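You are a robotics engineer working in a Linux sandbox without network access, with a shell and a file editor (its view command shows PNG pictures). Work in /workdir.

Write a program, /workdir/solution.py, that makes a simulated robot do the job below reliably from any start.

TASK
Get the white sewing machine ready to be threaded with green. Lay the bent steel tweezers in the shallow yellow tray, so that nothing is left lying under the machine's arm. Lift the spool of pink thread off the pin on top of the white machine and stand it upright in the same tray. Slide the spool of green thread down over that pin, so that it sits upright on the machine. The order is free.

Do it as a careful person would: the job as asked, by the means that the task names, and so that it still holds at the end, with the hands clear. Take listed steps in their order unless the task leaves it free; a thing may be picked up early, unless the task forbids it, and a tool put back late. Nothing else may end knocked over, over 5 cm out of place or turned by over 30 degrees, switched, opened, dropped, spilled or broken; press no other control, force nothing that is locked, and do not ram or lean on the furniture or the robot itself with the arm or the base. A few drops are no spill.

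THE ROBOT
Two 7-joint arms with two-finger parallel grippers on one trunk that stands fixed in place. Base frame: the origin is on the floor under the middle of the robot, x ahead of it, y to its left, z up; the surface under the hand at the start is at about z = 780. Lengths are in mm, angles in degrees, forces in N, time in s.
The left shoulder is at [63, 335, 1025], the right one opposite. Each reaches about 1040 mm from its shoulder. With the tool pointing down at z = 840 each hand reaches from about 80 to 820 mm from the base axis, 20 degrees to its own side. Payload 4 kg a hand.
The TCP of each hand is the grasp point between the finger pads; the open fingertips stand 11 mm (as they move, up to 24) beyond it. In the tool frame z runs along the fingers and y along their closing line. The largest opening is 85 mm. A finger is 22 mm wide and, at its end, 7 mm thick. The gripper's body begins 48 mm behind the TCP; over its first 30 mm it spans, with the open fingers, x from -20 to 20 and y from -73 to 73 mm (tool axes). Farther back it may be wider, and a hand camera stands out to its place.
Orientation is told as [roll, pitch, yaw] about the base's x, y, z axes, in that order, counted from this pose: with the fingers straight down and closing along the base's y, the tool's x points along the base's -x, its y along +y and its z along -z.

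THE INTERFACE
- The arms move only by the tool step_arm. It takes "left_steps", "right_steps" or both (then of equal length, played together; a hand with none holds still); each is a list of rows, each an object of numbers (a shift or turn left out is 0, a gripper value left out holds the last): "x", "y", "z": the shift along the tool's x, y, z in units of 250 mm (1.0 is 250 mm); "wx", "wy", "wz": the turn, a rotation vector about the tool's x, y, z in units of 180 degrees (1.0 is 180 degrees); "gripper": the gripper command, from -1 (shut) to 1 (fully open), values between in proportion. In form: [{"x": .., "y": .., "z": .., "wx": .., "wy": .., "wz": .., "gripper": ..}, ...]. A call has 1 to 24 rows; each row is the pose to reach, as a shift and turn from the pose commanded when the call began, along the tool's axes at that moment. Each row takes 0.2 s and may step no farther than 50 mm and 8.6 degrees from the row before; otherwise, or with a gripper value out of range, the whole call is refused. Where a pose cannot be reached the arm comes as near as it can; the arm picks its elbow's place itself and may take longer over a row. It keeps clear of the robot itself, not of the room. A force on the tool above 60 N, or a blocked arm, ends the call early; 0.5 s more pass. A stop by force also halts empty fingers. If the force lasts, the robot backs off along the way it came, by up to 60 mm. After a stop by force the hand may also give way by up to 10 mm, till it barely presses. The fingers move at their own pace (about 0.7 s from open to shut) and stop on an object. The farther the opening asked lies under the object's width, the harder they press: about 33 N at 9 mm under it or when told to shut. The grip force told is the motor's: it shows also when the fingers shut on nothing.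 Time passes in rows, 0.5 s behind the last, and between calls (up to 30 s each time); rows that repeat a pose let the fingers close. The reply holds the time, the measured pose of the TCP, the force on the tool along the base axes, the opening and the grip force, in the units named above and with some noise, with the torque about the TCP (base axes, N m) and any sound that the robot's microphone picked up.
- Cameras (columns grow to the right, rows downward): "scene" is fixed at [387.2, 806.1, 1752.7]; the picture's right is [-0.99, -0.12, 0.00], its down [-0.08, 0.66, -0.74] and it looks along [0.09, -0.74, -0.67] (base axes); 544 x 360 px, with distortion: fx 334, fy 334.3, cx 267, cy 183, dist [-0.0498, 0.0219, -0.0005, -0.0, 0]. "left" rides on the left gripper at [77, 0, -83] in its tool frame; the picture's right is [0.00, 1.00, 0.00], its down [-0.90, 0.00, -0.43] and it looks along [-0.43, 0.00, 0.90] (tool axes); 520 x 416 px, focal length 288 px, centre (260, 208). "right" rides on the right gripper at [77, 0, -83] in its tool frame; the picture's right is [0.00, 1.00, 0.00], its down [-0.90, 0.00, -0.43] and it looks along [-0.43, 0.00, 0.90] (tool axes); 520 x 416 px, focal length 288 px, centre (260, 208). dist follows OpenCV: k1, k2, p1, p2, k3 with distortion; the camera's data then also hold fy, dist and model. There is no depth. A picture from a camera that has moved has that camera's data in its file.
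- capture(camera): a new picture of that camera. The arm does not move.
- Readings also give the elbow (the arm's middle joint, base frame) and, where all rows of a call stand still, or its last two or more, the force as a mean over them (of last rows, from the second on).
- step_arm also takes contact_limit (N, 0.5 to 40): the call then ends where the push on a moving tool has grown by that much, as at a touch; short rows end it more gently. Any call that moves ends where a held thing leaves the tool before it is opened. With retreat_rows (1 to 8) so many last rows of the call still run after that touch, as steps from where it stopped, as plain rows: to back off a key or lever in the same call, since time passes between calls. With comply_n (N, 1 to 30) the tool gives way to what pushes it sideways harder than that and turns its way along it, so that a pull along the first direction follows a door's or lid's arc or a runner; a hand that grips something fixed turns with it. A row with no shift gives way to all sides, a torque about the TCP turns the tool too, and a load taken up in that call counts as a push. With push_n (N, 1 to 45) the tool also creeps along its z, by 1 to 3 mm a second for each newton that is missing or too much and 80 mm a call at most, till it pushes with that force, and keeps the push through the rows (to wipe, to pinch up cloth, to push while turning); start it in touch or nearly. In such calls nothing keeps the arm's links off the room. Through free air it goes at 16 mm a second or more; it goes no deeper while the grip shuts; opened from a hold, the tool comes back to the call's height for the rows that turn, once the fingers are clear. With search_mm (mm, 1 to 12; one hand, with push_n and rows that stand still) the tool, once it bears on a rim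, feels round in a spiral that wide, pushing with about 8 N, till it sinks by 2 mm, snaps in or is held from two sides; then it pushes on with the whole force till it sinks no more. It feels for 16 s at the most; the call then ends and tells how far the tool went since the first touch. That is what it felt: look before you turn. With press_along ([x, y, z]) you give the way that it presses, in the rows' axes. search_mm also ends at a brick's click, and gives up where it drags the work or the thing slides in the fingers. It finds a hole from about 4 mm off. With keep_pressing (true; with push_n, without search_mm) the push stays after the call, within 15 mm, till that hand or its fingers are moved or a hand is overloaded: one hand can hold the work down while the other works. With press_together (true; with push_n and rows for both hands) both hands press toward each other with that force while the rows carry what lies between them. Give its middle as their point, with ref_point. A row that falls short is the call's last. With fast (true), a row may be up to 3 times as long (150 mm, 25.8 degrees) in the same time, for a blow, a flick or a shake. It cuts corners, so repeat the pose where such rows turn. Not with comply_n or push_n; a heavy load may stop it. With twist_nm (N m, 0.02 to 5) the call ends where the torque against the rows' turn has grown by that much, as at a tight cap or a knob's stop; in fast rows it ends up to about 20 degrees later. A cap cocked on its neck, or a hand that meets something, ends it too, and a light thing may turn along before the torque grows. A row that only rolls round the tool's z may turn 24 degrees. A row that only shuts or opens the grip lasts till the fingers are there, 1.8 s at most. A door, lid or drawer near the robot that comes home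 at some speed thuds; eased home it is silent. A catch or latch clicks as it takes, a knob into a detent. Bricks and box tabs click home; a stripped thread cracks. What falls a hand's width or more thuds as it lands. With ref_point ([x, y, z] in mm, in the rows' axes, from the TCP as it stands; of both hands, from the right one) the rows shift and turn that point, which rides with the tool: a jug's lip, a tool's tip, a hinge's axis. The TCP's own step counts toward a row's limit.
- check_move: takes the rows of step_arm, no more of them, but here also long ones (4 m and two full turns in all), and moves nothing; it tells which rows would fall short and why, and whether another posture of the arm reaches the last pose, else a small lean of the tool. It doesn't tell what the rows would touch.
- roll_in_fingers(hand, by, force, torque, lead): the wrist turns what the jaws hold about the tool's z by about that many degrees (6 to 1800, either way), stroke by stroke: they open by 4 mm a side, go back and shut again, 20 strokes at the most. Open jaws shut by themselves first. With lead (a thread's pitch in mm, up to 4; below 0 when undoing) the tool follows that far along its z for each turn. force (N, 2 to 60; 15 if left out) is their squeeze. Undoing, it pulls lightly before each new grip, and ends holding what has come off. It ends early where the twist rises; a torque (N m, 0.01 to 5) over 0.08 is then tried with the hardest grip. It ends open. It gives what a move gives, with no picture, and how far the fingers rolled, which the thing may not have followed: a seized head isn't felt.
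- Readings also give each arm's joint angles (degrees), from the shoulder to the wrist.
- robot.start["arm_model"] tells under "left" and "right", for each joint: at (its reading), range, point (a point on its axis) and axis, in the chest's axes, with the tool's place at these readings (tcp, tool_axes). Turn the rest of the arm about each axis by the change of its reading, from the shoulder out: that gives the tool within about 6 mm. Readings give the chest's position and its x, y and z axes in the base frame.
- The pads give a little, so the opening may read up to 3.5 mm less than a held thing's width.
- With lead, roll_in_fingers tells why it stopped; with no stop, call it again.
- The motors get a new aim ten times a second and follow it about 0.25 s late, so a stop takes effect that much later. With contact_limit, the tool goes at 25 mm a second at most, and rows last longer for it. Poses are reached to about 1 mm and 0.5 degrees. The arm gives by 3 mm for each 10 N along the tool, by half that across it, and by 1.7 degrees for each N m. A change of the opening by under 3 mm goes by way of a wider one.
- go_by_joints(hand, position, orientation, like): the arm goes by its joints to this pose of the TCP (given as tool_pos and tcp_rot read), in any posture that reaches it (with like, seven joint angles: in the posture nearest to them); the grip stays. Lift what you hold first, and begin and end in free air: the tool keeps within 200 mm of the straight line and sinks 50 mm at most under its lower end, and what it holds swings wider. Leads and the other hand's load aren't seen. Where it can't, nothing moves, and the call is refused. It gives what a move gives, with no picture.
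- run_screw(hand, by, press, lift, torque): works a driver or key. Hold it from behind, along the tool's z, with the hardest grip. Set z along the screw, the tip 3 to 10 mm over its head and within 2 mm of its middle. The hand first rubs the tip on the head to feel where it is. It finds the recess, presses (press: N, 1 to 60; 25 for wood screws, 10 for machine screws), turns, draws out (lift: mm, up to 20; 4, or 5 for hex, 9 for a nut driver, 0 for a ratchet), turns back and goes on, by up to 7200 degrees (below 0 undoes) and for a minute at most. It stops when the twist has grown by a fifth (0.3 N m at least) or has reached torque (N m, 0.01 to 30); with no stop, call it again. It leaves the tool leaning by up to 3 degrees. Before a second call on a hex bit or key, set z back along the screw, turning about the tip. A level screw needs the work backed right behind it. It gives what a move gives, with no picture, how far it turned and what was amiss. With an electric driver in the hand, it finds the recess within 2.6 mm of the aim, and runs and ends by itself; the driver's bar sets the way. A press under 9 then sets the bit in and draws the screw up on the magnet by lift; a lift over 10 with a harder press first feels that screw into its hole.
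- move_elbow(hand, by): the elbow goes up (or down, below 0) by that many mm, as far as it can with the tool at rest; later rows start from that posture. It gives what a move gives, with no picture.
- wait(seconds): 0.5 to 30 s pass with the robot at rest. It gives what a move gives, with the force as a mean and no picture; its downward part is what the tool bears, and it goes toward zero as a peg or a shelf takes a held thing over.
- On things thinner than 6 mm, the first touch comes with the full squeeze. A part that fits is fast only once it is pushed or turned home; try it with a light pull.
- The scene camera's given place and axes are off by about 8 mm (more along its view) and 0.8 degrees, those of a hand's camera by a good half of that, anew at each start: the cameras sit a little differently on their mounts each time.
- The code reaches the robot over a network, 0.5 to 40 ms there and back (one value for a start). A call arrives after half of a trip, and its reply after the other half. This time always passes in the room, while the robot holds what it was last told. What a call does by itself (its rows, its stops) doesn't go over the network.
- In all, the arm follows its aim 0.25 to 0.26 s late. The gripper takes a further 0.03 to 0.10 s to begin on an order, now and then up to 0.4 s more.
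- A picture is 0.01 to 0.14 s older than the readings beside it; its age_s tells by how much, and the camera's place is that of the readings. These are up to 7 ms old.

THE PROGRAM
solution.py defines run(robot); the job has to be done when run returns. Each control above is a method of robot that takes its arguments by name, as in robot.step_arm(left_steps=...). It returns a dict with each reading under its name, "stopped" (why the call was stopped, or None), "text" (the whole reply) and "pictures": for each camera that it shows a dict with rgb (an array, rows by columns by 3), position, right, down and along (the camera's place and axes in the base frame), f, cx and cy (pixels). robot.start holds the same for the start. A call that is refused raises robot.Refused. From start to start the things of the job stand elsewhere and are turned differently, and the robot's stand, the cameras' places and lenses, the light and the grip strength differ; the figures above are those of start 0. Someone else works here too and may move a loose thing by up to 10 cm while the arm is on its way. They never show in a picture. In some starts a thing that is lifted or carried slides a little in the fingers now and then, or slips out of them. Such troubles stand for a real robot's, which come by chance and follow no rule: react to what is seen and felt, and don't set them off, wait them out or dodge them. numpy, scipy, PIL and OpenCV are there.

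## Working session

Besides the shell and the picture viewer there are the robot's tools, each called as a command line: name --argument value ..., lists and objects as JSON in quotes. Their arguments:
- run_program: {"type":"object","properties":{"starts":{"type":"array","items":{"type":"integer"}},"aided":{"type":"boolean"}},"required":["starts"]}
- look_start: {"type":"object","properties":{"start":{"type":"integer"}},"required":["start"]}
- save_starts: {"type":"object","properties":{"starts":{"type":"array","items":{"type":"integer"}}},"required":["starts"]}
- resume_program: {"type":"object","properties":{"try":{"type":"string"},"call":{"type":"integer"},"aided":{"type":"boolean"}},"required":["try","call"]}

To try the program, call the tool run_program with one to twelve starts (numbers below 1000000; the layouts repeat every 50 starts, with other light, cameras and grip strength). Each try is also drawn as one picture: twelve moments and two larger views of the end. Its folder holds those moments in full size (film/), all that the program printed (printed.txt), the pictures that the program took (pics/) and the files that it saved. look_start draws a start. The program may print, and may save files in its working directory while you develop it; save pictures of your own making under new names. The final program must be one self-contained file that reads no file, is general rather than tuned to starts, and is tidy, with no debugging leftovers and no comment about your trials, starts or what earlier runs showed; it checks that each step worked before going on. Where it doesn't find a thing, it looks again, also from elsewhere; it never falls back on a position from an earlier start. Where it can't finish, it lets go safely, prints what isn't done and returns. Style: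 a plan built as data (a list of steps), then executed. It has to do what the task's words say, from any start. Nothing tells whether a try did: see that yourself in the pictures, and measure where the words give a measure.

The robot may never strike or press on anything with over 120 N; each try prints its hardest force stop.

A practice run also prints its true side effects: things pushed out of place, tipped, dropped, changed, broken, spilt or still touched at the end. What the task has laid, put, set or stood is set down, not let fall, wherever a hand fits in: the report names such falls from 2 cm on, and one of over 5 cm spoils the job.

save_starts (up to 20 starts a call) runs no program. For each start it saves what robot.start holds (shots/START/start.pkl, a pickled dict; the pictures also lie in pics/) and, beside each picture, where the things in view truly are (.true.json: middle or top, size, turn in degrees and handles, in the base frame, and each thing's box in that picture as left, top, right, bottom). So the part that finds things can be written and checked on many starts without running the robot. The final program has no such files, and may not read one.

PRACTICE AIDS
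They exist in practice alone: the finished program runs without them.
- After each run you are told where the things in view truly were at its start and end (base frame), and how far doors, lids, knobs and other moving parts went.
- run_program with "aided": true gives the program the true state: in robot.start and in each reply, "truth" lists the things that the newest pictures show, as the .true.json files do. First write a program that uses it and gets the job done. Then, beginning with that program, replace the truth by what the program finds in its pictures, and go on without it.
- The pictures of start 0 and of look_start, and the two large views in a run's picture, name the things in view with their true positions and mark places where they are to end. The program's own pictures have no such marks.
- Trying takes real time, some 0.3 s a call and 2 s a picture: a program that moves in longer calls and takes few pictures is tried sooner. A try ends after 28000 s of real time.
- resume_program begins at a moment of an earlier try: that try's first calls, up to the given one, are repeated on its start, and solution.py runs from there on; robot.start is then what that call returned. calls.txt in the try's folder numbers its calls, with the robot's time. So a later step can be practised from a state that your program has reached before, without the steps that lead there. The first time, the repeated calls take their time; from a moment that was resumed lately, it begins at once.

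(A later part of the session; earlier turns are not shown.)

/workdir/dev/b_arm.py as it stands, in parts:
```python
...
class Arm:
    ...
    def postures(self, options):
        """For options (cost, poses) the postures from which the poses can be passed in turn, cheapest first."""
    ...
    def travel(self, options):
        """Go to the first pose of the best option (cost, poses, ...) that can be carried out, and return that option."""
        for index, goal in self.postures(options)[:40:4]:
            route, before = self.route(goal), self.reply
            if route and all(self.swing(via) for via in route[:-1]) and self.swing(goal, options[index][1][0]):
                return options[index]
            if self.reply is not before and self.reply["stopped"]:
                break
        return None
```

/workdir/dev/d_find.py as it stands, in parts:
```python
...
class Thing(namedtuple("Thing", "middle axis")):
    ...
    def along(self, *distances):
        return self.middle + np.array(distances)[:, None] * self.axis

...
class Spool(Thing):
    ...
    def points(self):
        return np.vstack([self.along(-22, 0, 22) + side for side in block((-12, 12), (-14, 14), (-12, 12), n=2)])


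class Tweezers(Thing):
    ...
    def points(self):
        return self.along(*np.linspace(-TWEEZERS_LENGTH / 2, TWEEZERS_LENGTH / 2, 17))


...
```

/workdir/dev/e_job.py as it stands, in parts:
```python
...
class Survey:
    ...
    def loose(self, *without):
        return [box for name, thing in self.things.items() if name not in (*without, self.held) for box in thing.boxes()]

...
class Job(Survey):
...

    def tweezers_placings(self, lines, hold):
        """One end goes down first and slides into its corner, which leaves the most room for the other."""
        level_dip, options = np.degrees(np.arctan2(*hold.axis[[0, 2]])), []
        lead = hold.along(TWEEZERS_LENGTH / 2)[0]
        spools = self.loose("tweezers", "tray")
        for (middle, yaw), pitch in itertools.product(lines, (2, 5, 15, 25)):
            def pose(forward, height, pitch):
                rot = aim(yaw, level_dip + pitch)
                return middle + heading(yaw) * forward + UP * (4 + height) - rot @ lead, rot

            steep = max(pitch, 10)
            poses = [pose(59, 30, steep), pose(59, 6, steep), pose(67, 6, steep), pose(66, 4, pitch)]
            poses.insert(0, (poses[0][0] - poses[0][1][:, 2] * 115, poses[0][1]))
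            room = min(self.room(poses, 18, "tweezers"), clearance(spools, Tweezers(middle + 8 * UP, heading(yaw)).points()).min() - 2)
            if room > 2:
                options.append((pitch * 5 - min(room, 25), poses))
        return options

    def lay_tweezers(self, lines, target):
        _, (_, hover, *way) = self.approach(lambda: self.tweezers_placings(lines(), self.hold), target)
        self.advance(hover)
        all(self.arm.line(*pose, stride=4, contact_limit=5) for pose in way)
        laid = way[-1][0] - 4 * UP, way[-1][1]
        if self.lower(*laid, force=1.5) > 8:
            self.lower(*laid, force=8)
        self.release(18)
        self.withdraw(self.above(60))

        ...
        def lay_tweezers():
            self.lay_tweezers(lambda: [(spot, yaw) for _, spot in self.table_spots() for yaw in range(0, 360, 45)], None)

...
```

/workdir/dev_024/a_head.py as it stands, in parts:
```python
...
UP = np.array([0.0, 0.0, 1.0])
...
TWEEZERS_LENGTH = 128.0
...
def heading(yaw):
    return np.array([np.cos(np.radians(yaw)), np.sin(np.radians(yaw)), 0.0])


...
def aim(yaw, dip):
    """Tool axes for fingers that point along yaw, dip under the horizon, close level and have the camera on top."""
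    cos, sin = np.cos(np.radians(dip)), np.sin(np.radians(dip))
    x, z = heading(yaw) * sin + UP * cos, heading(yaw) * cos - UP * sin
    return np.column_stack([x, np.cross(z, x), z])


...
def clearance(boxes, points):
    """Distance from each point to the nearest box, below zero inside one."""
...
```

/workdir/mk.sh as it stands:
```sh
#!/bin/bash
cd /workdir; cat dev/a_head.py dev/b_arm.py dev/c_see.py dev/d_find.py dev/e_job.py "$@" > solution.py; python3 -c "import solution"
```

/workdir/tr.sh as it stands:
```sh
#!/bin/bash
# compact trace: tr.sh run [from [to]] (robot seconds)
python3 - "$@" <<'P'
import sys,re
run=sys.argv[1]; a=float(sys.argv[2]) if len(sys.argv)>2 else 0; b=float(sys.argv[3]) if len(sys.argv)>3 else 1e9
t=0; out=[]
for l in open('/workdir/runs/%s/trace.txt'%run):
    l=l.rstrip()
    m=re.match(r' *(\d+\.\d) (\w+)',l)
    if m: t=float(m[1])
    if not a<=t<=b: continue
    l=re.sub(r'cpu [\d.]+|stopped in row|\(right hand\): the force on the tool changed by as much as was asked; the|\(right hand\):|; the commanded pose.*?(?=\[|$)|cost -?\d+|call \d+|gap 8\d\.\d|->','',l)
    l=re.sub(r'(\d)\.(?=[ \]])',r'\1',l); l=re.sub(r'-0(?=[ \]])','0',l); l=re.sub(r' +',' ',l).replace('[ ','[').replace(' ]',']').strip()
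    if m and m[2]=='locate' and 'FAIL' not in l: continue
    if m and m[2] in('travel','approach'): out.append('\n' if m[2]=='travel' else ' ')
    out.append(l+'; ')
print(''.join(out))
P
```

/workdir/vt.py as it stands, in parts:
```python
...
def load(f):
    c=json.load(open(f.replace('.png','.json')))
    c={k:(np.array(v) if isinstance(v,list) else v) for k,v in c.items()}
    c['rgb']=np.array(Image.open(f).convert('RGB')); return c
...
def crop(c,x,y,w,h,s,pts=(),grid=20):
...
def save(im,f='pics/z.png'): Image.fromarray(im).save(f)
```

resume_program --try "025_start2" --call 87 --aided true

```text
start 2: the program ran to its end; ended at 224 s after 2 calls; force stops 0; side effects: none; picture: runs/026_start2/film.png
truly, at the start (base frame, mm): bent tweezers middle [818.0, -25.0, 865.0], turned 62.0 degrees; empty parts tray top [520.0, 230.0, 782.0], turned -90.0 degrees; thread spool middle [852.0, -155.0, 1093.0], turned 96.0 degrees; thread spool middle [379.0, 119.0, 801.0], turned 91.0 degrees; front machine spool pin top [852.0, -155.0, 1071.0], turned -90.0 degrees; front machine stitch dial middle [746.0, -158.0, 1010.0], turned to 0.0 degrees (shut 0.0, open 180.0); sewing pedal middle [671.0, -380.0, 810.0], turned to -0.0 degrees (shut 0.0, open 10.0)
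truly, at the end (base frame, mm): bent tweezers middle [672.0, -13.0, 780.0], turned 73.0 degrees; empty parts tray top [520.0, 230.0, 782.0], turned -90.0 degrees; thread spool middle [852.0, -155.0, 1093.0], turned 96.0 degrees; thread spool middle [379.0, 119.0, 801.0], turned 91.0 degrees; front machine spool pin top [852.0, -155.0, 1071.0], turned -90.0 degrees; empty parts tray middle [520.0, 230.0, 789.0], turned -90.0 degrees; calico swatch middle [674.0, 317.0, 780.0]; tweezers leg middle [668.0, -27.0, 784.0], turned to -0.0 degrees (shut 0.0, open 3.0); lint brush middle [780.0, 321.0, 784.0], turned -78.0 degrees; denim swatch middle [673.0, 456.0, 781.0]; bobbin middle [797.0, 50.0, 853.0], turned -90.0 degrees; front machine presser foot middle [843.0, 49.0, 895.0], slid to -0.0 (shut 0.0, open 9.0); front machine tension dial middle [808.0, -12.0, 1073.0], turned to 80.0 degrees (shut 0.0, open 200.0); empty bobbin middle [870.0, 335.0, 786.0], turned -90.0 degrees; sewing machine middle [807.0, -52.0, 949.0], turned -90.0 degrees; empty bobbin middle [870.0, 380.0, 786.0], turned -90.0 degrees
truly, parts that move: front machine stitch dial turns from 0 (shut) to 180 (open) degrees: 0 at the start, 0 to 0 on the way, 0 at the end; sewing pedal turns from 0 (shut) to 10 (open) degrees: -0 at the start, -0 to -0 on the way, -0 at the end; front machine stitch length dial turns from 0 (shut) to 120 (open) degrees: 40 at the start, 40 to 40 on the way, 40 at the end; front machine tension dial turns from 0 (shut) to 200 (open) degrees: 80 at the start, 80 to 80 on the way, 80 at the end; front machine reverse lever slides from 0 (shut) to 13 (open) mm: -0 at the start, -0 to -0 on the way, -0 at the end; tweezers leg turns from 0 (shut) to 3 (open) degrees: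 -0 at the start, -0 to 3.1 on the way, -0 at the end; front machine power switch turns from 0 (shut) to 24 (open) degrees: -0 at the start, -0 to -0 on the way, -0 at the end; rear machine stitch dial turns from 0 (shut) to 180 (open) degrees: 0 at the start, 0 to 0 on the way, 0 at the end
[68.5 60.9 35.5 16.  46.4 17.3 59.7] [ 580.5  475.5 1369.6]
True
 224.1 travel -> cost -9 [509. 214. 961.] yaw -122 dip 100 cpu 0.9
[ 60.3  55.2  35.4  39.1 148.5 -81.8  18.3] [508.8 214.3 960.9] [-175. -126. -175.    2. -175. -117. -175.] [175. 126. 175. 145. 175. 117. 175.]
```

```bash
cd /workdir && grep -n -B3 -A3 "travel -> None" runs/025_start2/trace.txt | cut -c1-250; ls runs/025_start2; cat runs/025_start2/printed.txt | head
```

```text
56-   stop stopped in row 7 (right hand): the force on the tool changed by as much as was asked; the  [671.4  -9.9 804. ] [ 0.3 -0.4  1.6] gap 26.0
57- 195.8 lower [671. -10. 804.] -> -0.0 cpu 0.0
58-   shut tweezers gap 8.6 [ 0.3 -0.9 20.8] [100.  -0.   0.]
59: 217.1 travel -> None cpu 10.7
60- 217.1 approach tray FAIL there is no clear way to the tray
61- 229.4 travel -> cost -15 [ 470. -145.  959.] yaw 45 dip 99 cpu 4.5
62-   pic 12 call 103 gap 8.6 hold [ 0.3 -0.9 20.8] tw err[ 0.  1. -1.] 0
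calls.txt
film
film.png
log.pkl
pics
printed.txt
solution.py
trace.txt
Trying to lay the tweezers in the tray: there is no clear way to the tray.
The job is done.
```

```bash
cd /workdir && python3 - <<'P'
p='dev/e_job.py'; s=open(p).read()
a=s.index('    def tweezers_placings'); b=s.index('    def lay_tweezers(')
s=s[:a]+'''    def tweezers_placings(self, lines, hold):
        """One end goes down first and slides into its corner, which leaves the most room for the other."""
        level_dip, options = np.degrees(np.arctan2(*hold.axis[[0, 2]])), []
        spools = self.loose("tweezers", "tray")
        for (middle, yaw), end, pitch in itertools.product(lines, (1, -1), (2, 5, 15, 25)):
            def pose(forward, height, pitch):
                rot = aim(yaw, level_dip + end * pitch)
                lead = rot @ hold.along(end * TWEEZERS_LENGTH / 2)[0]
                return middle + heading(yaw) * end * forward + UP * (4 + height) - lead, rot

            steep = max(pitch, 10)
            poses = [pose(59, 30, steep), pose(59, 6, steep), pose(67, 6, steep), pose(66, 4, pitch)]
            poses.insert(0, (poses[0][0] - poses[0][1][:, 2] * 115, poses[0][1]))
            beside = clearance(spools, Tweezers(middle + 8 * UP, heading(yaw)).points()).min() - 2
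            room = min(self.room(poses, 18, "tweezers"), beside)
            if room > 2:
                options.append((pitch * 5 - min(room, 25), poses))
        return options

'''+s[b:]
open(p,'w').write(s)
p='dev/b_arm.py'; s=open(p).read()
s=s.replace("""        for index, goal in self.postures(options)[:40:4]:
""","""        ranked = self.postures(options)
        for index, goal in [ranked[k * k] for k in range(12) if k * k < len(ranked)]:
""")
open(p,'w').write(s)
P
./mk.sh dev/x_log.py; V=1 python3 tm.py 2 13 26 7 | cut -c1-300; python3 tm2.py t 3 12 | cut -c1-200
```

```text
2 twee y0 d25 c24 2s; tray y57 d26 c4 1s; pink y10 d29 c-8 2s; tray y75 d34 c-19 7s; gree y90 d29 c-30 2s; - y10 d29 c-8 3s;The job is done.
   sim 121 cpu 33.2 []
13 twee y0 d25 c24 2s; tray y57 d26 c4 2s; pink y10 d23 c16 2s; tray y29 d26 c-18 9s; gree y50 d23 c-30 3s; - y10 d23 c-4 4s;The job is done.
   sim 126 cpu 41.5 []
26 twee y0 d25 c48 2s; tray y-57 d26 c4 11s; pink y20 d29 c-8 2s; tray y105 d34 c-19 9s; gree y130 d29 c-30 2s; - y40 d29 c-8 5s;The job is done.
   sim 153 cpu 51.3 []
7 twee y0 d25 c24 1s; tray y57 d26 c4 2s; pink y-10 d29 c-11 2s; tray y75 d34 c-19 8s; gree y100 d29 c-9 2s; - y29 d30 c-8 4s;The job is done.
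   sim 131 cpu 35.5 []
OK   17 bedfront [-162.   83.] 78 30s  twee y-11 d45 c-124; DRAG twee y-75 d59 c-24; tray y57 d58 c-4; 
OK   17 intray [-362.  428.] 105 17s  twee y105 d59 c7; tray y57 d57 c6; 
OK   26 bedfront [-149.  195.] 100 28s  twee y-19 d29 c-113; DRAG twee y100 d90 c-32; tray y57 d91 c-9; 
OK   26 bedfront [-142.  247.] 250 21s  twee y-19 d45 c-122; DRAG twee y45 d59 c-16; tray y57 d62 c-8; 
OK   13 bed [-73. 204.] 226 24s  twee y25 d25 c0; tray y57 d26 c5; 
OK   9 table [-198.  245.] 78 25s  twee y78 d90 c-32; tray y57 d87 c-9; 
OK   17 bedfront [-138.  230.] 248 20s  twee y8 d29 c-115; DRAG twee y48 d40 c-8; tray y57 d42 c-3; 
OK   13 bedfront [-160.  170.] 292 34s  twee y22 d45 c-121; DRAG no clear way to tweezers. twee y22 d45 c-121; DRAG twee y86 d40 c-16; tray y57 d41 c-4; 
OK   13 intray [-304.  411.] 218 11s  twee y38 d59 c13; tray y57 d61 c0; 
OK   13 bed [-56. 223.] 106 16s  twee y16 d25 c-103; DRAG twee y-10 d25 c11; tray y57 d26 c3; 
OK   3 bytray [-333.  318.] 71 12s  twee y71 d90 c-5; tray y57 d95 c22; 
OK   22 bed [-69. 133.] 141 34s  twee y-38 d40 c0; tray y123 d42 c-3; 
```

run_program --starts '[10,11,12,14,15,16,17,18,19,20,21,22]' --aided true

```text
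start 10: the program ran to its end; ended at 301 s after 121 calls; force stops 0; side effects: none; picture: runs/027_start10/film.png
truly, at the start (base frame, mm): bent tweezers middle [718.0, -176.0, 865.0], turned 62.0 degrees; empty parts tray top [420.0, 80.0, 782.0], turned -90.0 degrees; thread spool middle [752.0, -305.0, 1093.0], turned 96.0 degrees; thread spool middle [317.0, -152.0, 801.0], turned 28.0 degrees; front machine spool pin top [752.0, -305.0, 1071.0], turned -90.0 degrees; front machine tension dial middle [708.0, -162.0, 1073.0], turned to 80.0 degrees (shut 0.0, open 200.0); front machine stitch dial middle [646.0, -308.0, 1010.0], turned to 0.0 degrees (shut 0.0, open 180.0); front machine bobbin winder middle [706.0, -278.0, 1076.0], slid to 0.0 (shut 0.0, open 10.0)
truly, at the end (base frame, mm): bent tweezers middle [419.0, 86.0, 787.0], turned 122.0 degrees; empty parts tray top [420.0, 80.0, 782.0], turned -90.0 degrees; thread spool middle [434.0, 114.0, 804.0], turned 92.0 degrees; thread spool middle [752.0, -306.0, 1093.0], turned -35.0 degrees; front machine spool pin top [752.0, -305.0, 1071.0], turned -90.0 degrees; front machine tension dial middle [708.0, -162.0, 1073.0], turned to 80.0 degrees (shut 0.0, open 200.0); front machine bobbin winder middle [706.0, -278.0, 1076.0], slid to 0.0 (shut 0.0, open 10.0); front machine stitch dial middle [646.0, -308.0, 1010.0], turned to 0.0 degrees (shut 0.0, open 180.0)
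truly, parts that move: front machine tension dial turns from 0 (shut) to 200 (open) degrees: 80 at the start, 80 to 80 on the way, 80 at the end; front machine stitch dial turns from 0 (shut) to 180 (open) degrees: 0 at the start, 0 to 0 on the way, 0 at the end; front machine bobbin winder slides from 0 (shut) to 10 (open) mm: 0 at the start, 0 to 0 on the way, 0 at the end; front machine stitch length dial turns from 0 (shut) to 120 (open) degrees: 40 at the start, 40 to 40 on the way, 40 at the end; front machine reverse lever slides from 0 (shut) to 13 (open) mm: -0 at the start, -0 to -0 on the way, -0 at the end; tweezers leg turns from 0 (shut) to 3 (open) degrees: -0 at the start, -0 to 3.1 on the way, -0 at the end; front machine handwheel turns from 0 (shut) to 360 (open) degrees: -0 at the start, -0 to -0 on the way, 0 at the end; front machine bobbin cover slides from 0 (shut) to 32 (open) mm: 0 at the start, 0 to 0 on the way, 0 at the end
The job is done.

start 11: the program ran to its end; ended at 284 s after 126 calls; force stops 0; side effects: none; picture: runs/027_start11/film.png
truly, at the start (base frame, mm): bent tweezers middle [868.0, -26.0, 865.0], turned 62.0 degrees; empty parts tray top [570.0, 230.0, 782.0], turned -90.0 degrees; thread spool middle [902.0, -155.0, 1093.0], turned 96.0 degrees; thread spool middle [588.0, -179.0, 801.0], turned -135.0 degrees; front machine spool pin top [902.0, -155.0, 1071.0], turned -90.0 degrees
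truly, at the end (base frame, mm): bent tweezers middle [573.0, 231.0, 787.0], turned 57.0 degrees; empty parts tray top [570.0, 230.0, 782.0], turned -90.0 degrees; thread spool middle [588.0, 199.0, 804.0], turned 115.0 degrees; thread spool middle [902.0, -155.0, 1093.0], turned -176.0 degrees; front machine spool pin top [902.0, -155.0, 1071.0], turned -90.0 degrees
truly, parts that move: front machine stitch dial turns from 0 (shut) to 180 (open) degrees: 0 at the start, 0 to 0 on the way, 0 at the end; front machine bobbin winder slides from 0 (shut) to 10 (open) mm: 0 at the start, 0 to 0 on the way, 0 at the end; front machine stitch length dial turns from 0 (shut) to 120 (open) degrees: 40 at the start, 40 to 40 on the way, 40 at the end; front machine tension dial turns from 0 (shut) to 200 (open) degrees: 80 at the start, 80 to 80 on the way, 80 at the end; front machine handwheel turns from 0 (shut) to 360 (open) degrees: -0 at the start, -0 to -0 on the way, 0 at the end; front machine reverse lever slides from 0 (shut) to 13 (open) mm: -0 at the start, -0 to -0 on the way, -0 at the end; tweezers leg turns from 0 (shut) to 3 (open) degrees: -0 at the start, -0 to 3.1 on the way, -0 at the end; front machine power switch turns from 0 (shut) to 24 (open) degrees: -0 at the start, -0 to -0 on the way, -0 at the end
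Trying to slide the green spool over the pin: the fingers missed the green spool.
The job is done.

start 12: the program did not end by itself; ended at 150 s after 60 calls; force stops 0; side effects: the physics blew up; spare machine is still touched; spare machine tension dial is still touched; spool thread is still touched; spool green was dragged, not carried; pressed on wally+ with the arm or base; picture: runs/027_start12/film.png
truly, at the start (base frame, mm): bent tweezers middle [818.0, -26.0, 865.0], turned 62.0 degrees; empty parts tray top [520.0, 230.0, 782.0], turned -90.0 degrees; thread spool middle [852.0, -155.0, 1093.0], turned 96.0 degrees; thread spool middle [520.0, -137.0, 801.0], turned 127.0 degrees; front machine spool pin top [852.0, -155.0, 1071.0], turned -90.0 degrees
truly, parts that move: front machine stitch dial turns from 0 (shut) to 180 (open) degrees: 0 at the start, 0 to 0 on the way, 0 at the end; front machine bobbin winder slides from 0 (shut) to 10 (open) mm: 0 at the start, 0 to 0 on the way, 0 at the end; front machine stitch length dial turns from 0 (shut) to 120 (open) degrees: 40 at the start, 40 to 40 on the way, 40 at the end; front machine tension dial turns from 0 (shut) to 200 (open) degrees: 80 at the start, 80 to 80 on the way, 80 at the end; front machine handwheel turns from 0 (shut) to 360 (open) degrees: -0 at the start, -0 to -0 on the way, -0 at the end; front machine reverse lever slides from 0 (shut) to 13 (open) mm: -0 at the start, -0 to -0 on the way, -0 at the end; tweezers leg turns from 0 (shut) to 3 (open) degrees: -0 at the start, -0 to 3.1 on the way, -0 at the end; rear machine stitch dial turns from 0 (shut) to 180 (open) degrees: 0 at the start, 0 to 0 on the way, 0 at the end
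Trying to stand the pink spool in the tray: there is no clear way to the tray.

start 14: the program ran to its end; ended at 326 s after 136 calls; force stops 0; side effects: none; picture: runs/027_start14/film.png
truly, at the start (base frame, mm): bent tweezers middle [818.0, -76.0, 865.0], turned 62.0 degrees; empty parts tray top [520.0, 180.0, 782.0], turned -90.0 degrees; thread spool middle [852.0, -205.0, 1093.0], turned 96.0 degrees; thread spool middle [581.0, -1.0, 801.0], turned 66.0 degrees; front machine spool pin top [852.0, -205.0, 1071.0], turned -90.0 degrees
truly, at the end (base frame, mm): bent tweezers middle [518.0, 179.0, 783.0], turned 60.0 degrees; empty parts tray top [520.0, 181.0, 782.0], turned -90.0 degrees; thread spool middle [534.0, 149.0, 804.0], turned 135.0 degrees; thread spool middle [851.0, -205.0, 1093.0], turned -3.0 degrees; front machine spool pin top [852.0, -205.0, 1071.0], turned -90.0 degrees
truly, parts that move: front machine stitch dial turns from 0 (shut) to 180 (open) degrees: 0 at the start, 0 to 0 on the way, 0 at the end; front machine bobbin winder slides from 0 (shut) to 10 (open) mm: 0 at the start, 0 to 0 on the way, 0 at the end; front machine stitch length dial turns from 0 (shut) to 120 (open) degrees: 40 at the start, 40 to 40 on the way, 40 at the end; front machine tension dial turns from 0 (shut) to 200 (open) degrees: 80 at the start, 79.8 to 80 on the way, 79.8 at the end; front machine handwheel turns from 0 (shut) to 360 (open) degrees: -0 at the start, -0 to -0 on the way, -0 at the end; front machine reverse lever slides from 0 (shut) to 13 (open) mm: -0 at the start, -0 to -0 on the way, -0 at the end; tweezers leg turns from 0 (shut) to 3 (open) degrees: -0 at the start, -0 to 3.1 on the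 way, -0 at the end; front machine power switch turns from 0 (shut) to 24 (open) degrees: -0 at the start, -0 to -0 on the way, -0 at the end
Trying to lay the tweezers in the tray: the fingers lost the tweezers.
The job is done.

start 15: the program ran to its end; ended at 328 s after 133 calls; force stops 0; side effects: none; picture: runs/027_start15/film.png
truly, at the start (base frame, mm): bent tweezers middle [818.0, -76.0, 865.0], turned 62.0 degrees; empty parts tray top [520.0, 180.0, 782.0], turned -90.0 degrees; thread spool middle [852.0, -205.0, 1093.0], turned 96.0 degrees; thread spool middle [488.0, -109.0, 801.0], turned -148.0 degrees; front machine spool pin top [852.0, -205.0, 1071.0], turned -90.0 degrees
truly, at the end (base frame, mm): bent tweezers middle [525.0, 180.0, 787.0], turned 57.0 degrees; empty parts tray top [520.0, 180.0, 782.0], turned -90.0 degrees; thread spool middle [538.0, 149.0, 804.0], turned 125.0 degrees; thread spool middle [852.0, -206.0, 1093.0], turned 143.0 degrees; front machine spool pin top [852.0, -205.0, 1071.0], turned -90.0 degrees
truly, parts that move: front machine stitch dial turns from 0 (shut) to 180 (open) degrees: 0 at the start, 0 to 0 on the way, 0 at the end; front machine bobbin winder slides from 0 (shut) to 10 (open) mm: 0 at the start, 0 to 0 on the way, 0 at the end; front machine stitch length dial turns from 0 (shut) to 120 (open) degrees: 40 at the start, 40 to 40 on the way, 40 at the end; front machine tension dial turns from 0 (shut) to 200 (open) degrees: 80 at the start, 80 to 80 on the way, 80 at the end; front machine handwheel turns from 0 (shut) to 360 (open) degrees: -0 at the start, -0 to -0 on the way, 0 at the end; front machine take-up lever slides from 0 (shut) to 46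 (open) mm: 0 at the start, 0 to 0 on the way, 0 at the end; front machine reverse lever slides from 0 (shut) to 13 (open) mm: -0 at the start, -0 to -0 on the way, -0 at the end; tweezers leg turns from 0 (shut) to 3 (open) degrees: -0 at the start, -0 to 3.1 on the way, -0 at the end
Trying to lay the tweezers in the tray: the fingers did not get down beside the tweezers.
Trying to lay the tweezers in the tray: the fingers did not get down beside the tweezers.
The job is done.

start 16: the program ran to its end; ended at 293 s after 129 calls; force stops 0; side effects: none; picture: runs/027_start16/film.png
truly, at the start (base frame, mm): bent tweezers middle [768.0, -126.0, 865.0], turned 62.0 degrees; empty parts tray top [470.0, 130.0, 782.0], turned -90.0 degrees; thread spool middle [802.0, -255.0, 1093.0], turned 96.0 degrees; thread spool middle [489.0, -282.0, 801.0], turned 118.0 degrees; front machine spool pin top [802.0, -255.0, 1071.0], turned -90.0 degrees
truly, at the end (base frame, mm): bent tweezers middle [474.0, 133.0, 787.0], turned 57.0 degrees; empty parts tray top [471.0, 131.0, 782.0], turned -90.0 degrees; thread spool middle [458.0, 165.0, 804.0], turned 149.0 degrees; thread spool middle [803.0, -255.0, 1093.0], turned 83.0 degrees; front machine spool pin top [802.0, -255.0, 1071.0], turned -90.0 degrees; front machine tension dial middle [758.0, -112.0, 1073.0], turned to 80.0 degrees (shut 0.0, open 200.0); front machine stitch dial middle [696.0, -258.0, 1010.0], turned to 0.0 degrees (shut 0.0, open 180.0); front machine bobbin winder middle [756.0, -228.0, 1076.0], slid to 0.0 (shut 0.0, open 10.0)
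truly, parts that move: front machine tension dial turns from 0 (shut) to 200 (open) degrees: 80 at the start, 80 to 80 on the way, 80 at the end; front machine stitch dial turns from 0 (shut) to 180 (open) degrees: 0 at the start, 0 to 0 on the way, 0 at the end; front machine bobbin winder slides from 0 (shut) to 10 (open) mm: 0 at the start, 0 to 0 on the way, 0 at the end; front machine stitch length dial turns from 0 (shut) to 120 (open) degrees: 40 at the start, 40 to 40 on the way, 40 at the end; front machine reverse lever slides from 0 (shut) to 13 (open) mm: -0 at the start, -0 to -0 on the way, -0 at the end; front machine handwheel turns from 0 (shut) to 360 (open) degrees: -0 at the start, -0 to -0 on the way, -0 at the end; tweezers leg turns from 0 (shut) to 3 (open) degrees: -0 at the start, -0 to 3.1 on the way, -0 at the end; front machine presser foot slides from 0 (shut) to 9 (open) mm: -0 at the start, -0 to -0 on the way, -0 at the end
Trying to slide the green spool over the pin: the fingers missed the green spool.
The job is done.

start 17: the program ran to its end; ended at 265 s after 115 calls; force stops 0; side effects: none; picture: runs/027_start17/film.png
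truly, at the start (base frame, mm): bent tweezers middle [818.0, -76.0, 865.0], turned 62.0 degrees; empty parts tray top [520.0, 180.0, 782.0], turned -90.0 degrees; thread spool middle [852.0, -205.0, 1093.0], turned 96.0 degrees; thread spool middle [393.0, 193.0, 801.0], turned 37.0 degrees; front machine spool pin top [852.0, -205.0, 1071.0], turned -90.0 degrees
truly, at the end (base frame, mm): bent tweezers middle [525.0, 183.0, 787.0], turned 58.0 degrees; empty parts tray top [517.0, 177.0, 782.0], turned -91.0 degrees; thread spool middle [533.0, 145.0, 804.0], turned 137.0 degrees; thread spool middle [852.0, -204.0, 1093.0], turned -35.0 degrees; front machine spool pin top [852.0, -205.0, 1071.0], turned -90.0 degrees
truly, parts that move: front machine stitch dial turns from 0 (shut) to 180 (open) degrees: 0 at the start, 0 to 0 on the way, 0 at the end; front machine bobbin winder slides from 0 (shut) to 10 (open) mm: 0 at the start, 0 to 0 on the way, 0 at the end; front machine stitch length dial turns from 0 (shut) to 120 (open) degrees: 40 at the start, 40 to 40 on the way, 40 at the end; front machine tension dial turns from 0 (shut) to 200 (open) degrees: 80 at the start, 80 to 80 on the way, 80 at the end; front machine handwheel turns from 0 (shut) to 360 (open) degrees: -0 at the start, -0 to -0 on the way, -0 at the end; front machine reverse lever slides from 0 (shut) to 13 (open) mm: -0 at the start, -0 to -0 on the way, -0 at the end; tweezers leg turns from 0 (shut) to 3 (open) degrees: -0 at the start, -0 to 3.1 on the way, -0 at the end; rear machine stitch dial turns from 0 (shut) to 180 (open) degrees: 0 at the start, 0 to 0 on the way, 0 at the end
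The job is done.

start 18: the program ran to its end; ended at 259 s after 109 calls; force stops 0; side effects: none; picture: runs/027_start18/film.png
truly, at the start (base frame, mm): bent tweezers middle [818.0, -76.0, 865.0], turned 62.0 degrees; empty parts tray top [520.0, 180.0, 782.0], turned -90.0 degrees; thread spool middle [852.0, -205.0, 1093.0], turned 96.0 degrees; thread spool middle [404.0, 151.0, 801.0], turned -164.0 degrees; front machine spool pin top [852.0, -205.0, 1071.0], turned -90.0 degrees
truly, at the end (base frame, mm): bent tweezers middle [523.0, 181.0, 787.0], turned 57.0 degrees; empty parts tray top [520.0, 180.0, 782.0], turned -90.0 degrees; thread spool middle [535.0, 149.0, 804.0], turned 133.0 degrees; thread spool middle [851.0, -205.0, 1093.0], turned 114.0 degrees; front machine spool pin top [852.0, -205.0, 1071.0], turned -90.0 degrees
truly, parts that move: front machine stitch dial turns from 0 (shut) to 180 (open) degrees: 0 at the start, 0 to 0 on the way, 0 at the end; front machine bobbin winder slides from 0 (shut) to 10 (open) mm: 0 at the start, 0 to 0 on the way, 0 at the end; front machine stitch length dial turns from 0 (shut) to 120 (open) degrees: 40 at the start, 40 to 40 on the way, 40 at the end; front machine tension dial turns from 0 (shut) to 200 (open) degrees: 80 at the start, 80 to 80 on the way, 80 at the end; front machine handwheel turns from 0 (shut) to 360 (open) degrees: -0 at the start, -0 to -0 on the way, -0 at the end; front machine reverse lever slides from 0 (shut) to 13 (open) mm: -0 at the start, -0 to -0 on the way, -0 at the end; tweezers leg turns from 0 (shut) to 3 (open) degrees: -0 at the start, -0 to 3.1 on the way, -0 at the end; rear machine stitch dial turns from 0 (shut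) to 180 (open) degrees: 0 at the start, 0 to 0 on the way, 0 at the end
The job is done.

start 19: the program did not end by itself; ended at 156 s after 60 calls; force stops 0; side effects: the physics blew up; spare machine is still touched; spare machine tension dial is still touched; spool green was dragged, not carried; pressed on the robot itself with the arm or base; pressed on wally+ with the arm or base; picture: runs/027_start19/film.png
truly, at the start (base frame, mm): bent tweezers middle [768.0, -26.0, 865.0], turned 62.0 degrees; empty parts tray top [470.0, 230.0, 782.0], turned -90.0 degrees; thread spool middle [802.0, -155.0, 1093.0], turned 96.0 degrees; thread spool middle [397.0, -105.0, 801.0], turned -46.0 degrees; front machine spool pin top [802.0, -155.0, 1071.0], turned -90.0 degrees; front machine stitch dial middle [696.0, -158.0, 1010.0], turned to 0.0 degrees (shut 0.0, open 180.0)
truly, parts that move: front machine stitch dial turns from 0 (shut) to 180 (open) degrees: 0 at the start, 0 to 0 on the way, 0 at the end; front machine bobbin winder slides from 0 (shut) to 10 (open) mm: 0 at the start, 0 to 0 on the way, 0 at the end; front machine stitch length dial turns from 0 (shut) to 120 (open) degrees: 40 at the start, 40 to 40 on the way, 40 at the end; front machine tension dial turns from 0 (shut) to 200 (open) degrees: 80 at the start, 80 to 80 on the way, 80 at the end; front machine handwheel turns from 0 (shut) to 360 (open) degrees: -0 at the start, -0 to -0 on the way, -0 at the end; front machine reverse lever slides from 0 (shut) to 13 (open) mm: -0 at the start, -0 to -0 on the way, -0 at the end; tweezers leg turns from 0 (shut) to 3 (open) degrees: -0 at the start, -0 to 3.1 on the way, -0 at the end; rear machine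 stitch dial turns from 0 (shut) to 180 (open) degrees: 0 at the start, 0 to 0 on the way, 0 at the end
Trying to stand the pink spool in the tray: the fingers lost the pink spool.

start 20: the program ran to its end; ended at 275 s after 116 calls; force stops 0; side effects: none; picture: runs/027_start20/film.png
truly, at the start (base frame, mm): bent tweezers middle [818.0, -76.0, 865.0], turned 62.0 degrees; empty parts tray top [520.0, 180.0, 782.0], turned -90.0 degrees; thread spool middle [852.0, -205.0, 1093.0], turned 96.0 degrees; thread spool middle [423.0, -218.0, 801.0], turned 28.0 degrees; front machine spool pin top [852.0, -205.0, 1071.0], turned -90.0 degrees
truly, at the end (base frame, mm): bent tweezers middle [523.0, 181.0, 787.0], turned 57.0 degrees; empty parts tray top [520.0, 180.0, 782.0], turned -90.0 degrees; thread spool middle [536.0, 147.0, 804.0], turned 110.0 degrees; thread spool middle [853.0, -205.0, 1093.0], turned -42.0 degrees; front machine spool pin top [852.0, -205.0, 1071.0], turned -90.0 degrees
truly, parts that move: front machine stitch dial turns from 0 (shut) to 180 (open) degrees: 0 at the start, 0 to 0 on the way, 0 at the end; front machine bobbin winder slides from 0 (shut) to 10 (open) mm: 0 at the start, 0 to 0 on the way, 0 at the end; front machine stitch length dial turns from 0 (shut) to 120 (open) degrees: 40 at the start, 40 to 40 on the way, 40 at the end; front machine tension dial turns from 0 (shut) to 200 (open) degrees: 80 at the start, 80 to 80 on the way, 80 at the end; front machine handwheel turns from 0 (shut) to 360 (open) degrees: -0 at the start, -0 to -0 on the way, 0 at the end; front machine reverse lever slides from 0 (shut) to 13 (open) mm: -0 at the start, -0 to -0 on the way,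 -0 at the end; tweezers leg turns from 0 (shut) to 3 (open) degrees: -0 at the start, -0 to 3.1 on the way, -0 at the end; front machine power switch turns from 0 (shut) to 24 (open) degrees: -0 at the start, -0 to -0 on the way, -0 at the end
The job is done.

start 21: the program ran to its end; ended at 266 s after 114 calls; force stops 0; side effects: none; picture: runs/027_start21/film.png
truly, at the start (base frame, mm): bent tweezers middle [718.0, -76.0, 865.0], turned 62.0 degrees; empty parts tray top [420.0, 180.0, 782.0], turned -90.0 degrees; thread spool middle [752.0, -205.0, 1093.0], turned 96.0 degrees; thread spool middle [326.0, -211.0, 801.0], turned -1.0 degrees; front machine spool pin top [752.0, -205.0, 1071.0], turned -90.0 degrees; front machine stitch dial middle [646.0, -208.0, 1010.0], turned to 0.0 degrees (shut 0.0, open 180.0); front machine bobbin winder middle [706.0, -178.0, 1076.0], slid to 0.0 (shut 0.0, open 10.0); front machine tension dial middle [708.0, -62.0, 1073.0], turned to 80.0 degrees (shut 0.0, open 200.0); front machine stitch length dial middle [646.0, -208.0, 944.0], turned to 40.0 degrees (shut 0.0, open 120.0)
truly, at the end (base frame, mm): bent tweezers middle [424.0, 180.0, 787.0], turned 57.0 degrees; empty parts tray top [421.0, 180.0, 782.0], turned -90.0 degrees; thread spool middle [407.0, 210.0, 804.0], turned -178.0 degrees; thread spool middle [753.0, -205.0, 1093.0], turned -86.0 degrees; front machine spool pin top [752.0, -205.0, 1071.0], turned -90.0 degrees; front machine bobbin winder middle [706.0, -178.0, 1076.0], slid to 0.0 (shut 0.0, open 10.0); front machine stitch dial middle [646.0, -208.0, 1010.0], turned to 0.0 degrees (shut 0.0, open 180.0); front machine tension dial middle [708.0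, -62.0, 1073.0], turned to 80.0 degrees (shut 0.0, open 200.0); front machine stitch length dial middle [646.0, -208.0, 944.0], turned to 40.0 degrees (shut 0.0, open 120.0)
truly, parts that move: front machine stitch dial turns from 0 (shut) to 180 (open) degrees: 0 at the start, 0 to 0 on the way, 0 at the end; front machine bobbin winder slides from 0 (shut) to 10 (open) mm: 0 at the start, 0 to 0 on the way, 0 at the end; front machine tension dial turns from 0 (shut) to 200 (open) degrees: 80 at the start, 80 to 80 on the way, 80 at the end; front machine stitch length dial turns from 0 (shut) to 120 (open) degrees: 40 at the start, 40 to 40 on the way, 40 at the end; front machine handwheel turns from 0 (shut) to 360 (open) degrees: -0 at the start, -0 to -0 on the way, -0 at the end; front machine reverse lever slides from 0 (shut) to 13 (open) mm: -0 at the start, -0 to -0 on the way, -0 at the end; tweezers leg turns from 0 (shut) to 3 (open) degrees: -0 at the start, -0 to 3.1 on the way, -0 at the end; front machine presser foot slides from 0 (shut) to 9 (open) mm: -0 at the start, -0 to -0 on the way, -0 at the end
The job is done.

start 22: the program ran to its end; ended at 439 s after 180 calls; force stops 0; side effects: none; picture: runs/027_start22/film.png
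truly, at the start (base frame, mm): bent tweezers middle [668.0, -126.0, 865.0], turned 62.0 degrees; empty parts tray top [370.0, 130.0, 782.0], turned -90.0 degrees; thread spool middle [702.0, -255.0, 1093.0], turned 96.0 degrees; thread spool middle [236.0, 136.0, 801.0], turned 78.0 degrees; front machine spool pin top [702.0, -255.0, 1071.0], turned -90.0 degrees; front machine tension dial middle [658.0, -112.0, 1073.0], turned to 80.0 degrees (shut 0.0, open 200.0); front machine bobbin winder middle [656.0, -228.0, 1076.0], slid to 0.0 (shut 0.0, open 10.0); front machine stitch dial middle [596.0, -258.0, 1010.0], turned to 0.0 degrees (shut 0.0, open 180.0); front machine stitch length dial middle [596.0, -258.0, 944.0], turned to 40.0 degrees (shut 0.0, open 120.0)
truly, at the end (base frame, mm): empty parts tray top [371.0, 128.0, 782.0], turned -90.0 degrees; thread spool middle [384.0, 164.0, 804.0], turned -11.0 degrees; thread spool middle [703.0, -255.0, 1093.0], turned -4.0 degrees; front machine spool pin top [702.0, -255.0, 1071.0], turned -90.0 degrees; front machine tension dial middle [658.0, -112.0, 1073.0], turned to 80.0 degrees (shut 0.0, open 200.0); front machine bobbin winder middle [656.0, -228.0, 1076.0], slid to 0.0 (shut 0.0, open 10.0); front machine stitch dial middle [596.0, -258.0, 1010.0], turned to 0.0 degrees (shut 0.0, open 180.0); front machine stitch length dial middle [596.0, -258.0, 944.0], turned to 40.0 degrees (shut 0.0, open 120.0); front machine handwheel middle [666.0, -328.0, 1000.0], turned to 0.0 degrees (shut 0.0, open 360.0)
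truly, parts that move: front machine tension dial turns from 0 (shut) to 200 (open) degrees: 80 at the start, 80 to 80 on the way, 80 at the end; front machine bobbin winder slides from 0 (shut) to 10 (open) mm: 0 at the start, 0 to 0 on the way, 0 at the end; front machine stitch dial turns from 0 (shut) to 180 (open) degrees: 0 at the start, 0 to 0 on the way, 0 at the end; front machine stitch length dial turns from 0 (shut) to 120 (open) degrees: 40 at the start, 40 to 40 on the way, 40 at the end; front machine handwheel turns from 0 (shut) to 360 (open) degrees: -0 at the start, -0 to -0 on the way, 0 at the end; front machine reverse lever slides from 0 (shut) to 13 (open) mm: -0 at the start, -0 to -0 on the way, -0 at the end; tweezers leg turns from 0 (shut) to 3 (open) degrees: -0 at the start, -0 to 3.1 on the way, -0 at the end; front machine bobbin cover slides from 0 (shut) to 32 (open) mm: 0 at the start, 0 to 0 on the way, 0 at the end
Trying to stand the pink spool in the tray: things keep moving.
Trying to slide the green spool over the pin: something is in the way.
The job is done.
```

```bash
cd /workdir && for s in 12 19; do echo "=== $s"; ./tr.sh 027_start$s 100; tail -8 runs/027_start$s/calls.txt; tail -4 runs/027_start$s/joints.txt; ls runs/027_start$s runs/027_start$s/film; done; grep -h REFUSED runs/027*/trace.txt | cut -c1-300 | head
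```

```text
=== 12

104.4 travel [505 174 940] yaw 75 dip 66; pic 7; saw tr err[0 1 0] 0 | tw err[-1 2 -1] 1 clarity 0.95; 
115.7 travel [726 -156 1156] yaw 0 dip 26; pic 8; saw pi err[1 0 -1] 0/0; 
122.0 travel [780 -169 1168] yaw 10 dip 29; pic 9; saw pi err[0 0 -1] 0/0;  123.0 approach pink spool [847 -156 1163] yaw 10 dip 29; shut pink spool gap 27.4 [-7.1 -0.7 9.1] [87 0 -50]; pic 10 gap 27.4 hold [-6.6 -0.1 9.1] pi err[0 1 0] 0/0; pic 11 gap 27.4 hold [-6.6 -0.1 9] pi err[0 0 0] 0/0; STOP joints the simulation cannot go on; 
149.8 travel None;  149.8 approach tray FAIL there is no clear way to the tray; 
53 131.8 s capture
54 137.4 s step_arm
55 138.5 s wait
56 138.5 s capture
57 139.9 s step_arm
58 141.2 s step_arm
59 148.1 s go_by_joints
60 149.8 s go_by_joints
43 115.7 [ 60.  24.  52.  96.   1.   6. -22.] [ 59.  24.  51.  96.   3.   6. -24.]
46 122.0 [18. 23.  6. 83.  0. 14. -3.] [19. 24.  8. 83. -2. 14. -1.]
59 148.1 [ 33.  20.  -1.  96. -24.  -5.   7.] [ 34.  19.   0.  96. -23.  -5.   6.]
60 149.8 [ 66.  39.   0. 120. -46. -44.  17.] [ 29.  16.   2.  55. -20. -16.   8.]
runs/027_start12:
calls.txt
film
film.png
joints.txt
pics
printed.txt
solution.py
trace.txt

runs/027_start12/film:
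00_0s.png
01_22s.png
02_28s.png
03_44s.png
04_61s.png
05_76s.png
06_83s.png
07_96s.png
08_104s.png
09_122s.png
10_130s.png
11_148s.png
=== 19
101.1 lower [468 226 806] -1.5; 102.1 release 18; 
109.5 travel [455 173 939] yaw 75 dip 66; pic 7; saw tr err[-1 -1 0] 0 | tw err[-1 1 -1] 1 clarity 0.94; 
121.6 travel [673 -156 1156] yaw 0 dip 26; pic 8; saw pi err[0 0 -1] 0/0; 
127.0 travel [729 -143 1168] yaw -9 dip 29; pic 9; saw pi err[0 0 -1] 0/0;  128.0 approach pink spool [797 -154 1163] yaw -9 dip 29; shut pink spool gap 26.8 [-6 -0.6 8.9] [87 0 -50]; pic 10 gap 26.8 hold [-5.8 -0.1 9.7] pi err[0 0 -1] 0/0; pic 11 gap 26.8 hold [-5.8 -0.1 9.6] pi err[1 1 -1] 0/0; STOP joints the simulation cannot go on; 
155.7 travel None;  155.7 approach tray FAIL the fingers lost the pink spool; 
53 136.7 s capture
54 140.8 s step_arm
55 141.8 s wait
56 141.9 s capture
57 144.6 s step_arm
58 146.2 s step_arm
59 153.5 s go_by_joints
60 155.7 s go_by_joints
43 121.6 [ 77.  21.  67. 105.  -1.   5. -21.] [ 77.  22.  68. 105.  -4.   5. -18.]
46 127.0 [ 68.  32.  63.  85.  -1.  24. -32.] [ 68.  32.  64.  85.  -1.  23. -32.]
59 153.5 [ 67.  31.  55.  81.  -8.   5. -20.] [ 68.  31.  56.  81.  -7.   5. -21.]
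60 155.7 [ 77.  38.   5. 124. -51. -46.  13.] [ 67.  31.  24.  92. -37. -22.  10.]
runs/027_start19:
calls.txt
film
film.png
joints.txt
pics
printed.txt
solution.py
trace.txt

runs/027_start19/film:
00_0s.png
01_15s.png
02_32s.png
03_39s.png
04_65s.png
05_72s.png
06_88s.png
07_95s.png
08_109s.png
09_122s.png
10_141s.png
11_154s.png
   REFUSED go_by_joints [288. 188. 902.] [  82.   58.  -22.   74. -111.  -94.   41.] it found no way there; nothing moved
   REFUSED go_by_joints [288. 188. 902.] [  84.   57.  -18.   74. -113.  -92.   42.] it found no way there; nothing moved
   REFUSED go_by_joints [288. 188. 902.] [  74.   63.  -39.   73.  -99. -104.   38.] it found no way there; nothing moved
   REFUSED go_by_joints [298. 213. 902.] [  87.   68.   -8.   46.   56.  103. -128.] it found no way there; nothing moved
   REFUSED go_by_joints [298. 213. 902.] [  83.   69.  -19.   46.   65.  107. -130.] it found no way there; nothing moved
   REFUSED go_by_joints [288. 188. 902.] [  92.   56.   -1.   74.   57.   83. -133.] it found no way there; nothing moved
   REFUSED go_by_joints [306. 210. 915.] [  80.   63.  -19.   49.   59.  102. -129.] it found no way there; nothing moved
   REFUSED go_by_joints [318.  55. 945.] [ 91.  14.  35. 123.  -5.  17.  -9.] it found no way there; nothing moved
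```

View /workdir/runs/027_start12/film.png

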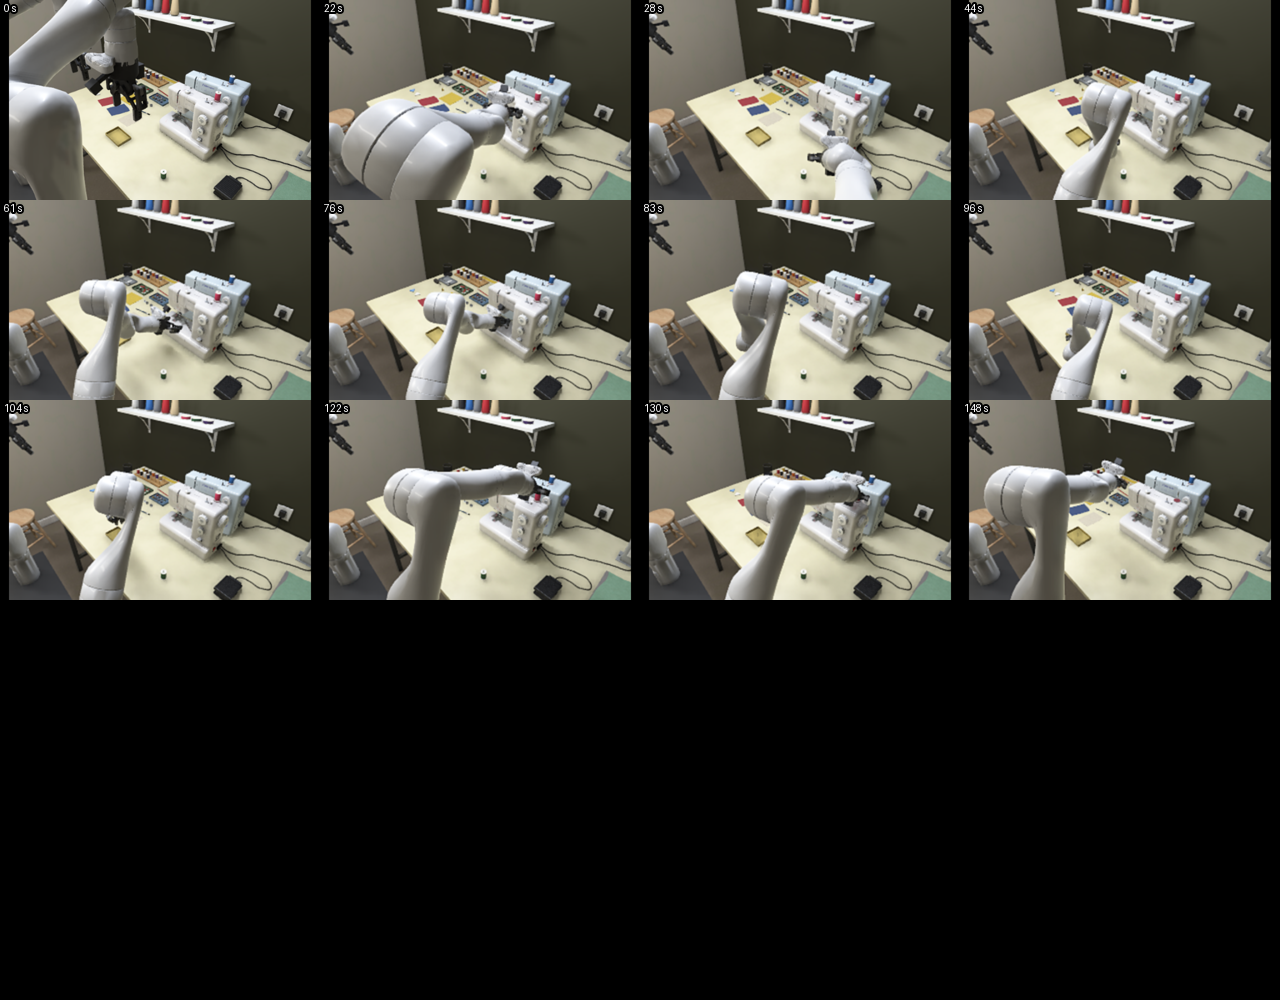

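```bash
cd /workdir && python3 - <<'P'
from PIL import Image
import glob,numpy as np,cv2
fs=sorted(glob.glob('runs/027_start12/pics/*right.png')); print(fs)
a=Image.open(fs[2]).crop((110,50,450,290)).resize((1020,720),Image.LANCZOS)
b=Image.open(fs[9]).crop((20,90,360,330)).resize((1020,720),Image.LANCZOS)
m=Image.new('RGB',(1020,1440)); m.paste(a,(0,0)); m.paste(b,(0,720)); m.save('pics/z.png')
print(Image.open('runs/027_start12/film/11_148s.png').size)
P
python3 - <<'P'
import json
for f in ('scene','right'):
    T=json.load(open(f'/workdir/shots/12/pics/000_{f}.true.json'))['things']
    print([o for o in T if 'thread' in o['name'] and 'spool' not in o['name'] or 'tail' in o['name']][:5]); print(sorted({o['name'] for o in T}))
P
```

```text
['runs/027_start12/pics/000_right.png', 'runs/027_start12/pics/005_right.png', 'runs/027_start12/pics/009_right.png', 'runs/027_start12/pics/014_right.png', 'runs/027_start12/pics/018_right.png', 'runs/027_start12/pics/023_right.png', 'runs/027_start12/pics/027_right.png', 'runs/027_start12/pics/040_right.png', 'runs/027_start12/pics/054_right.png', 'runs/027_start12/pics/058_right.png', 'runs/027_start12/pics/062_right.png', 'runs/027_start12/pics/068_right.png', 'runs/027_start12/pics/072_right.png']
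(640, 400)
[]
['bent tweezers', 'empty parts tray', 'front machine spool pin', 'thread spool']
[]
['bent tweezers', 'empty parts tray', 'front machine spool pin', 'thread spool']
```

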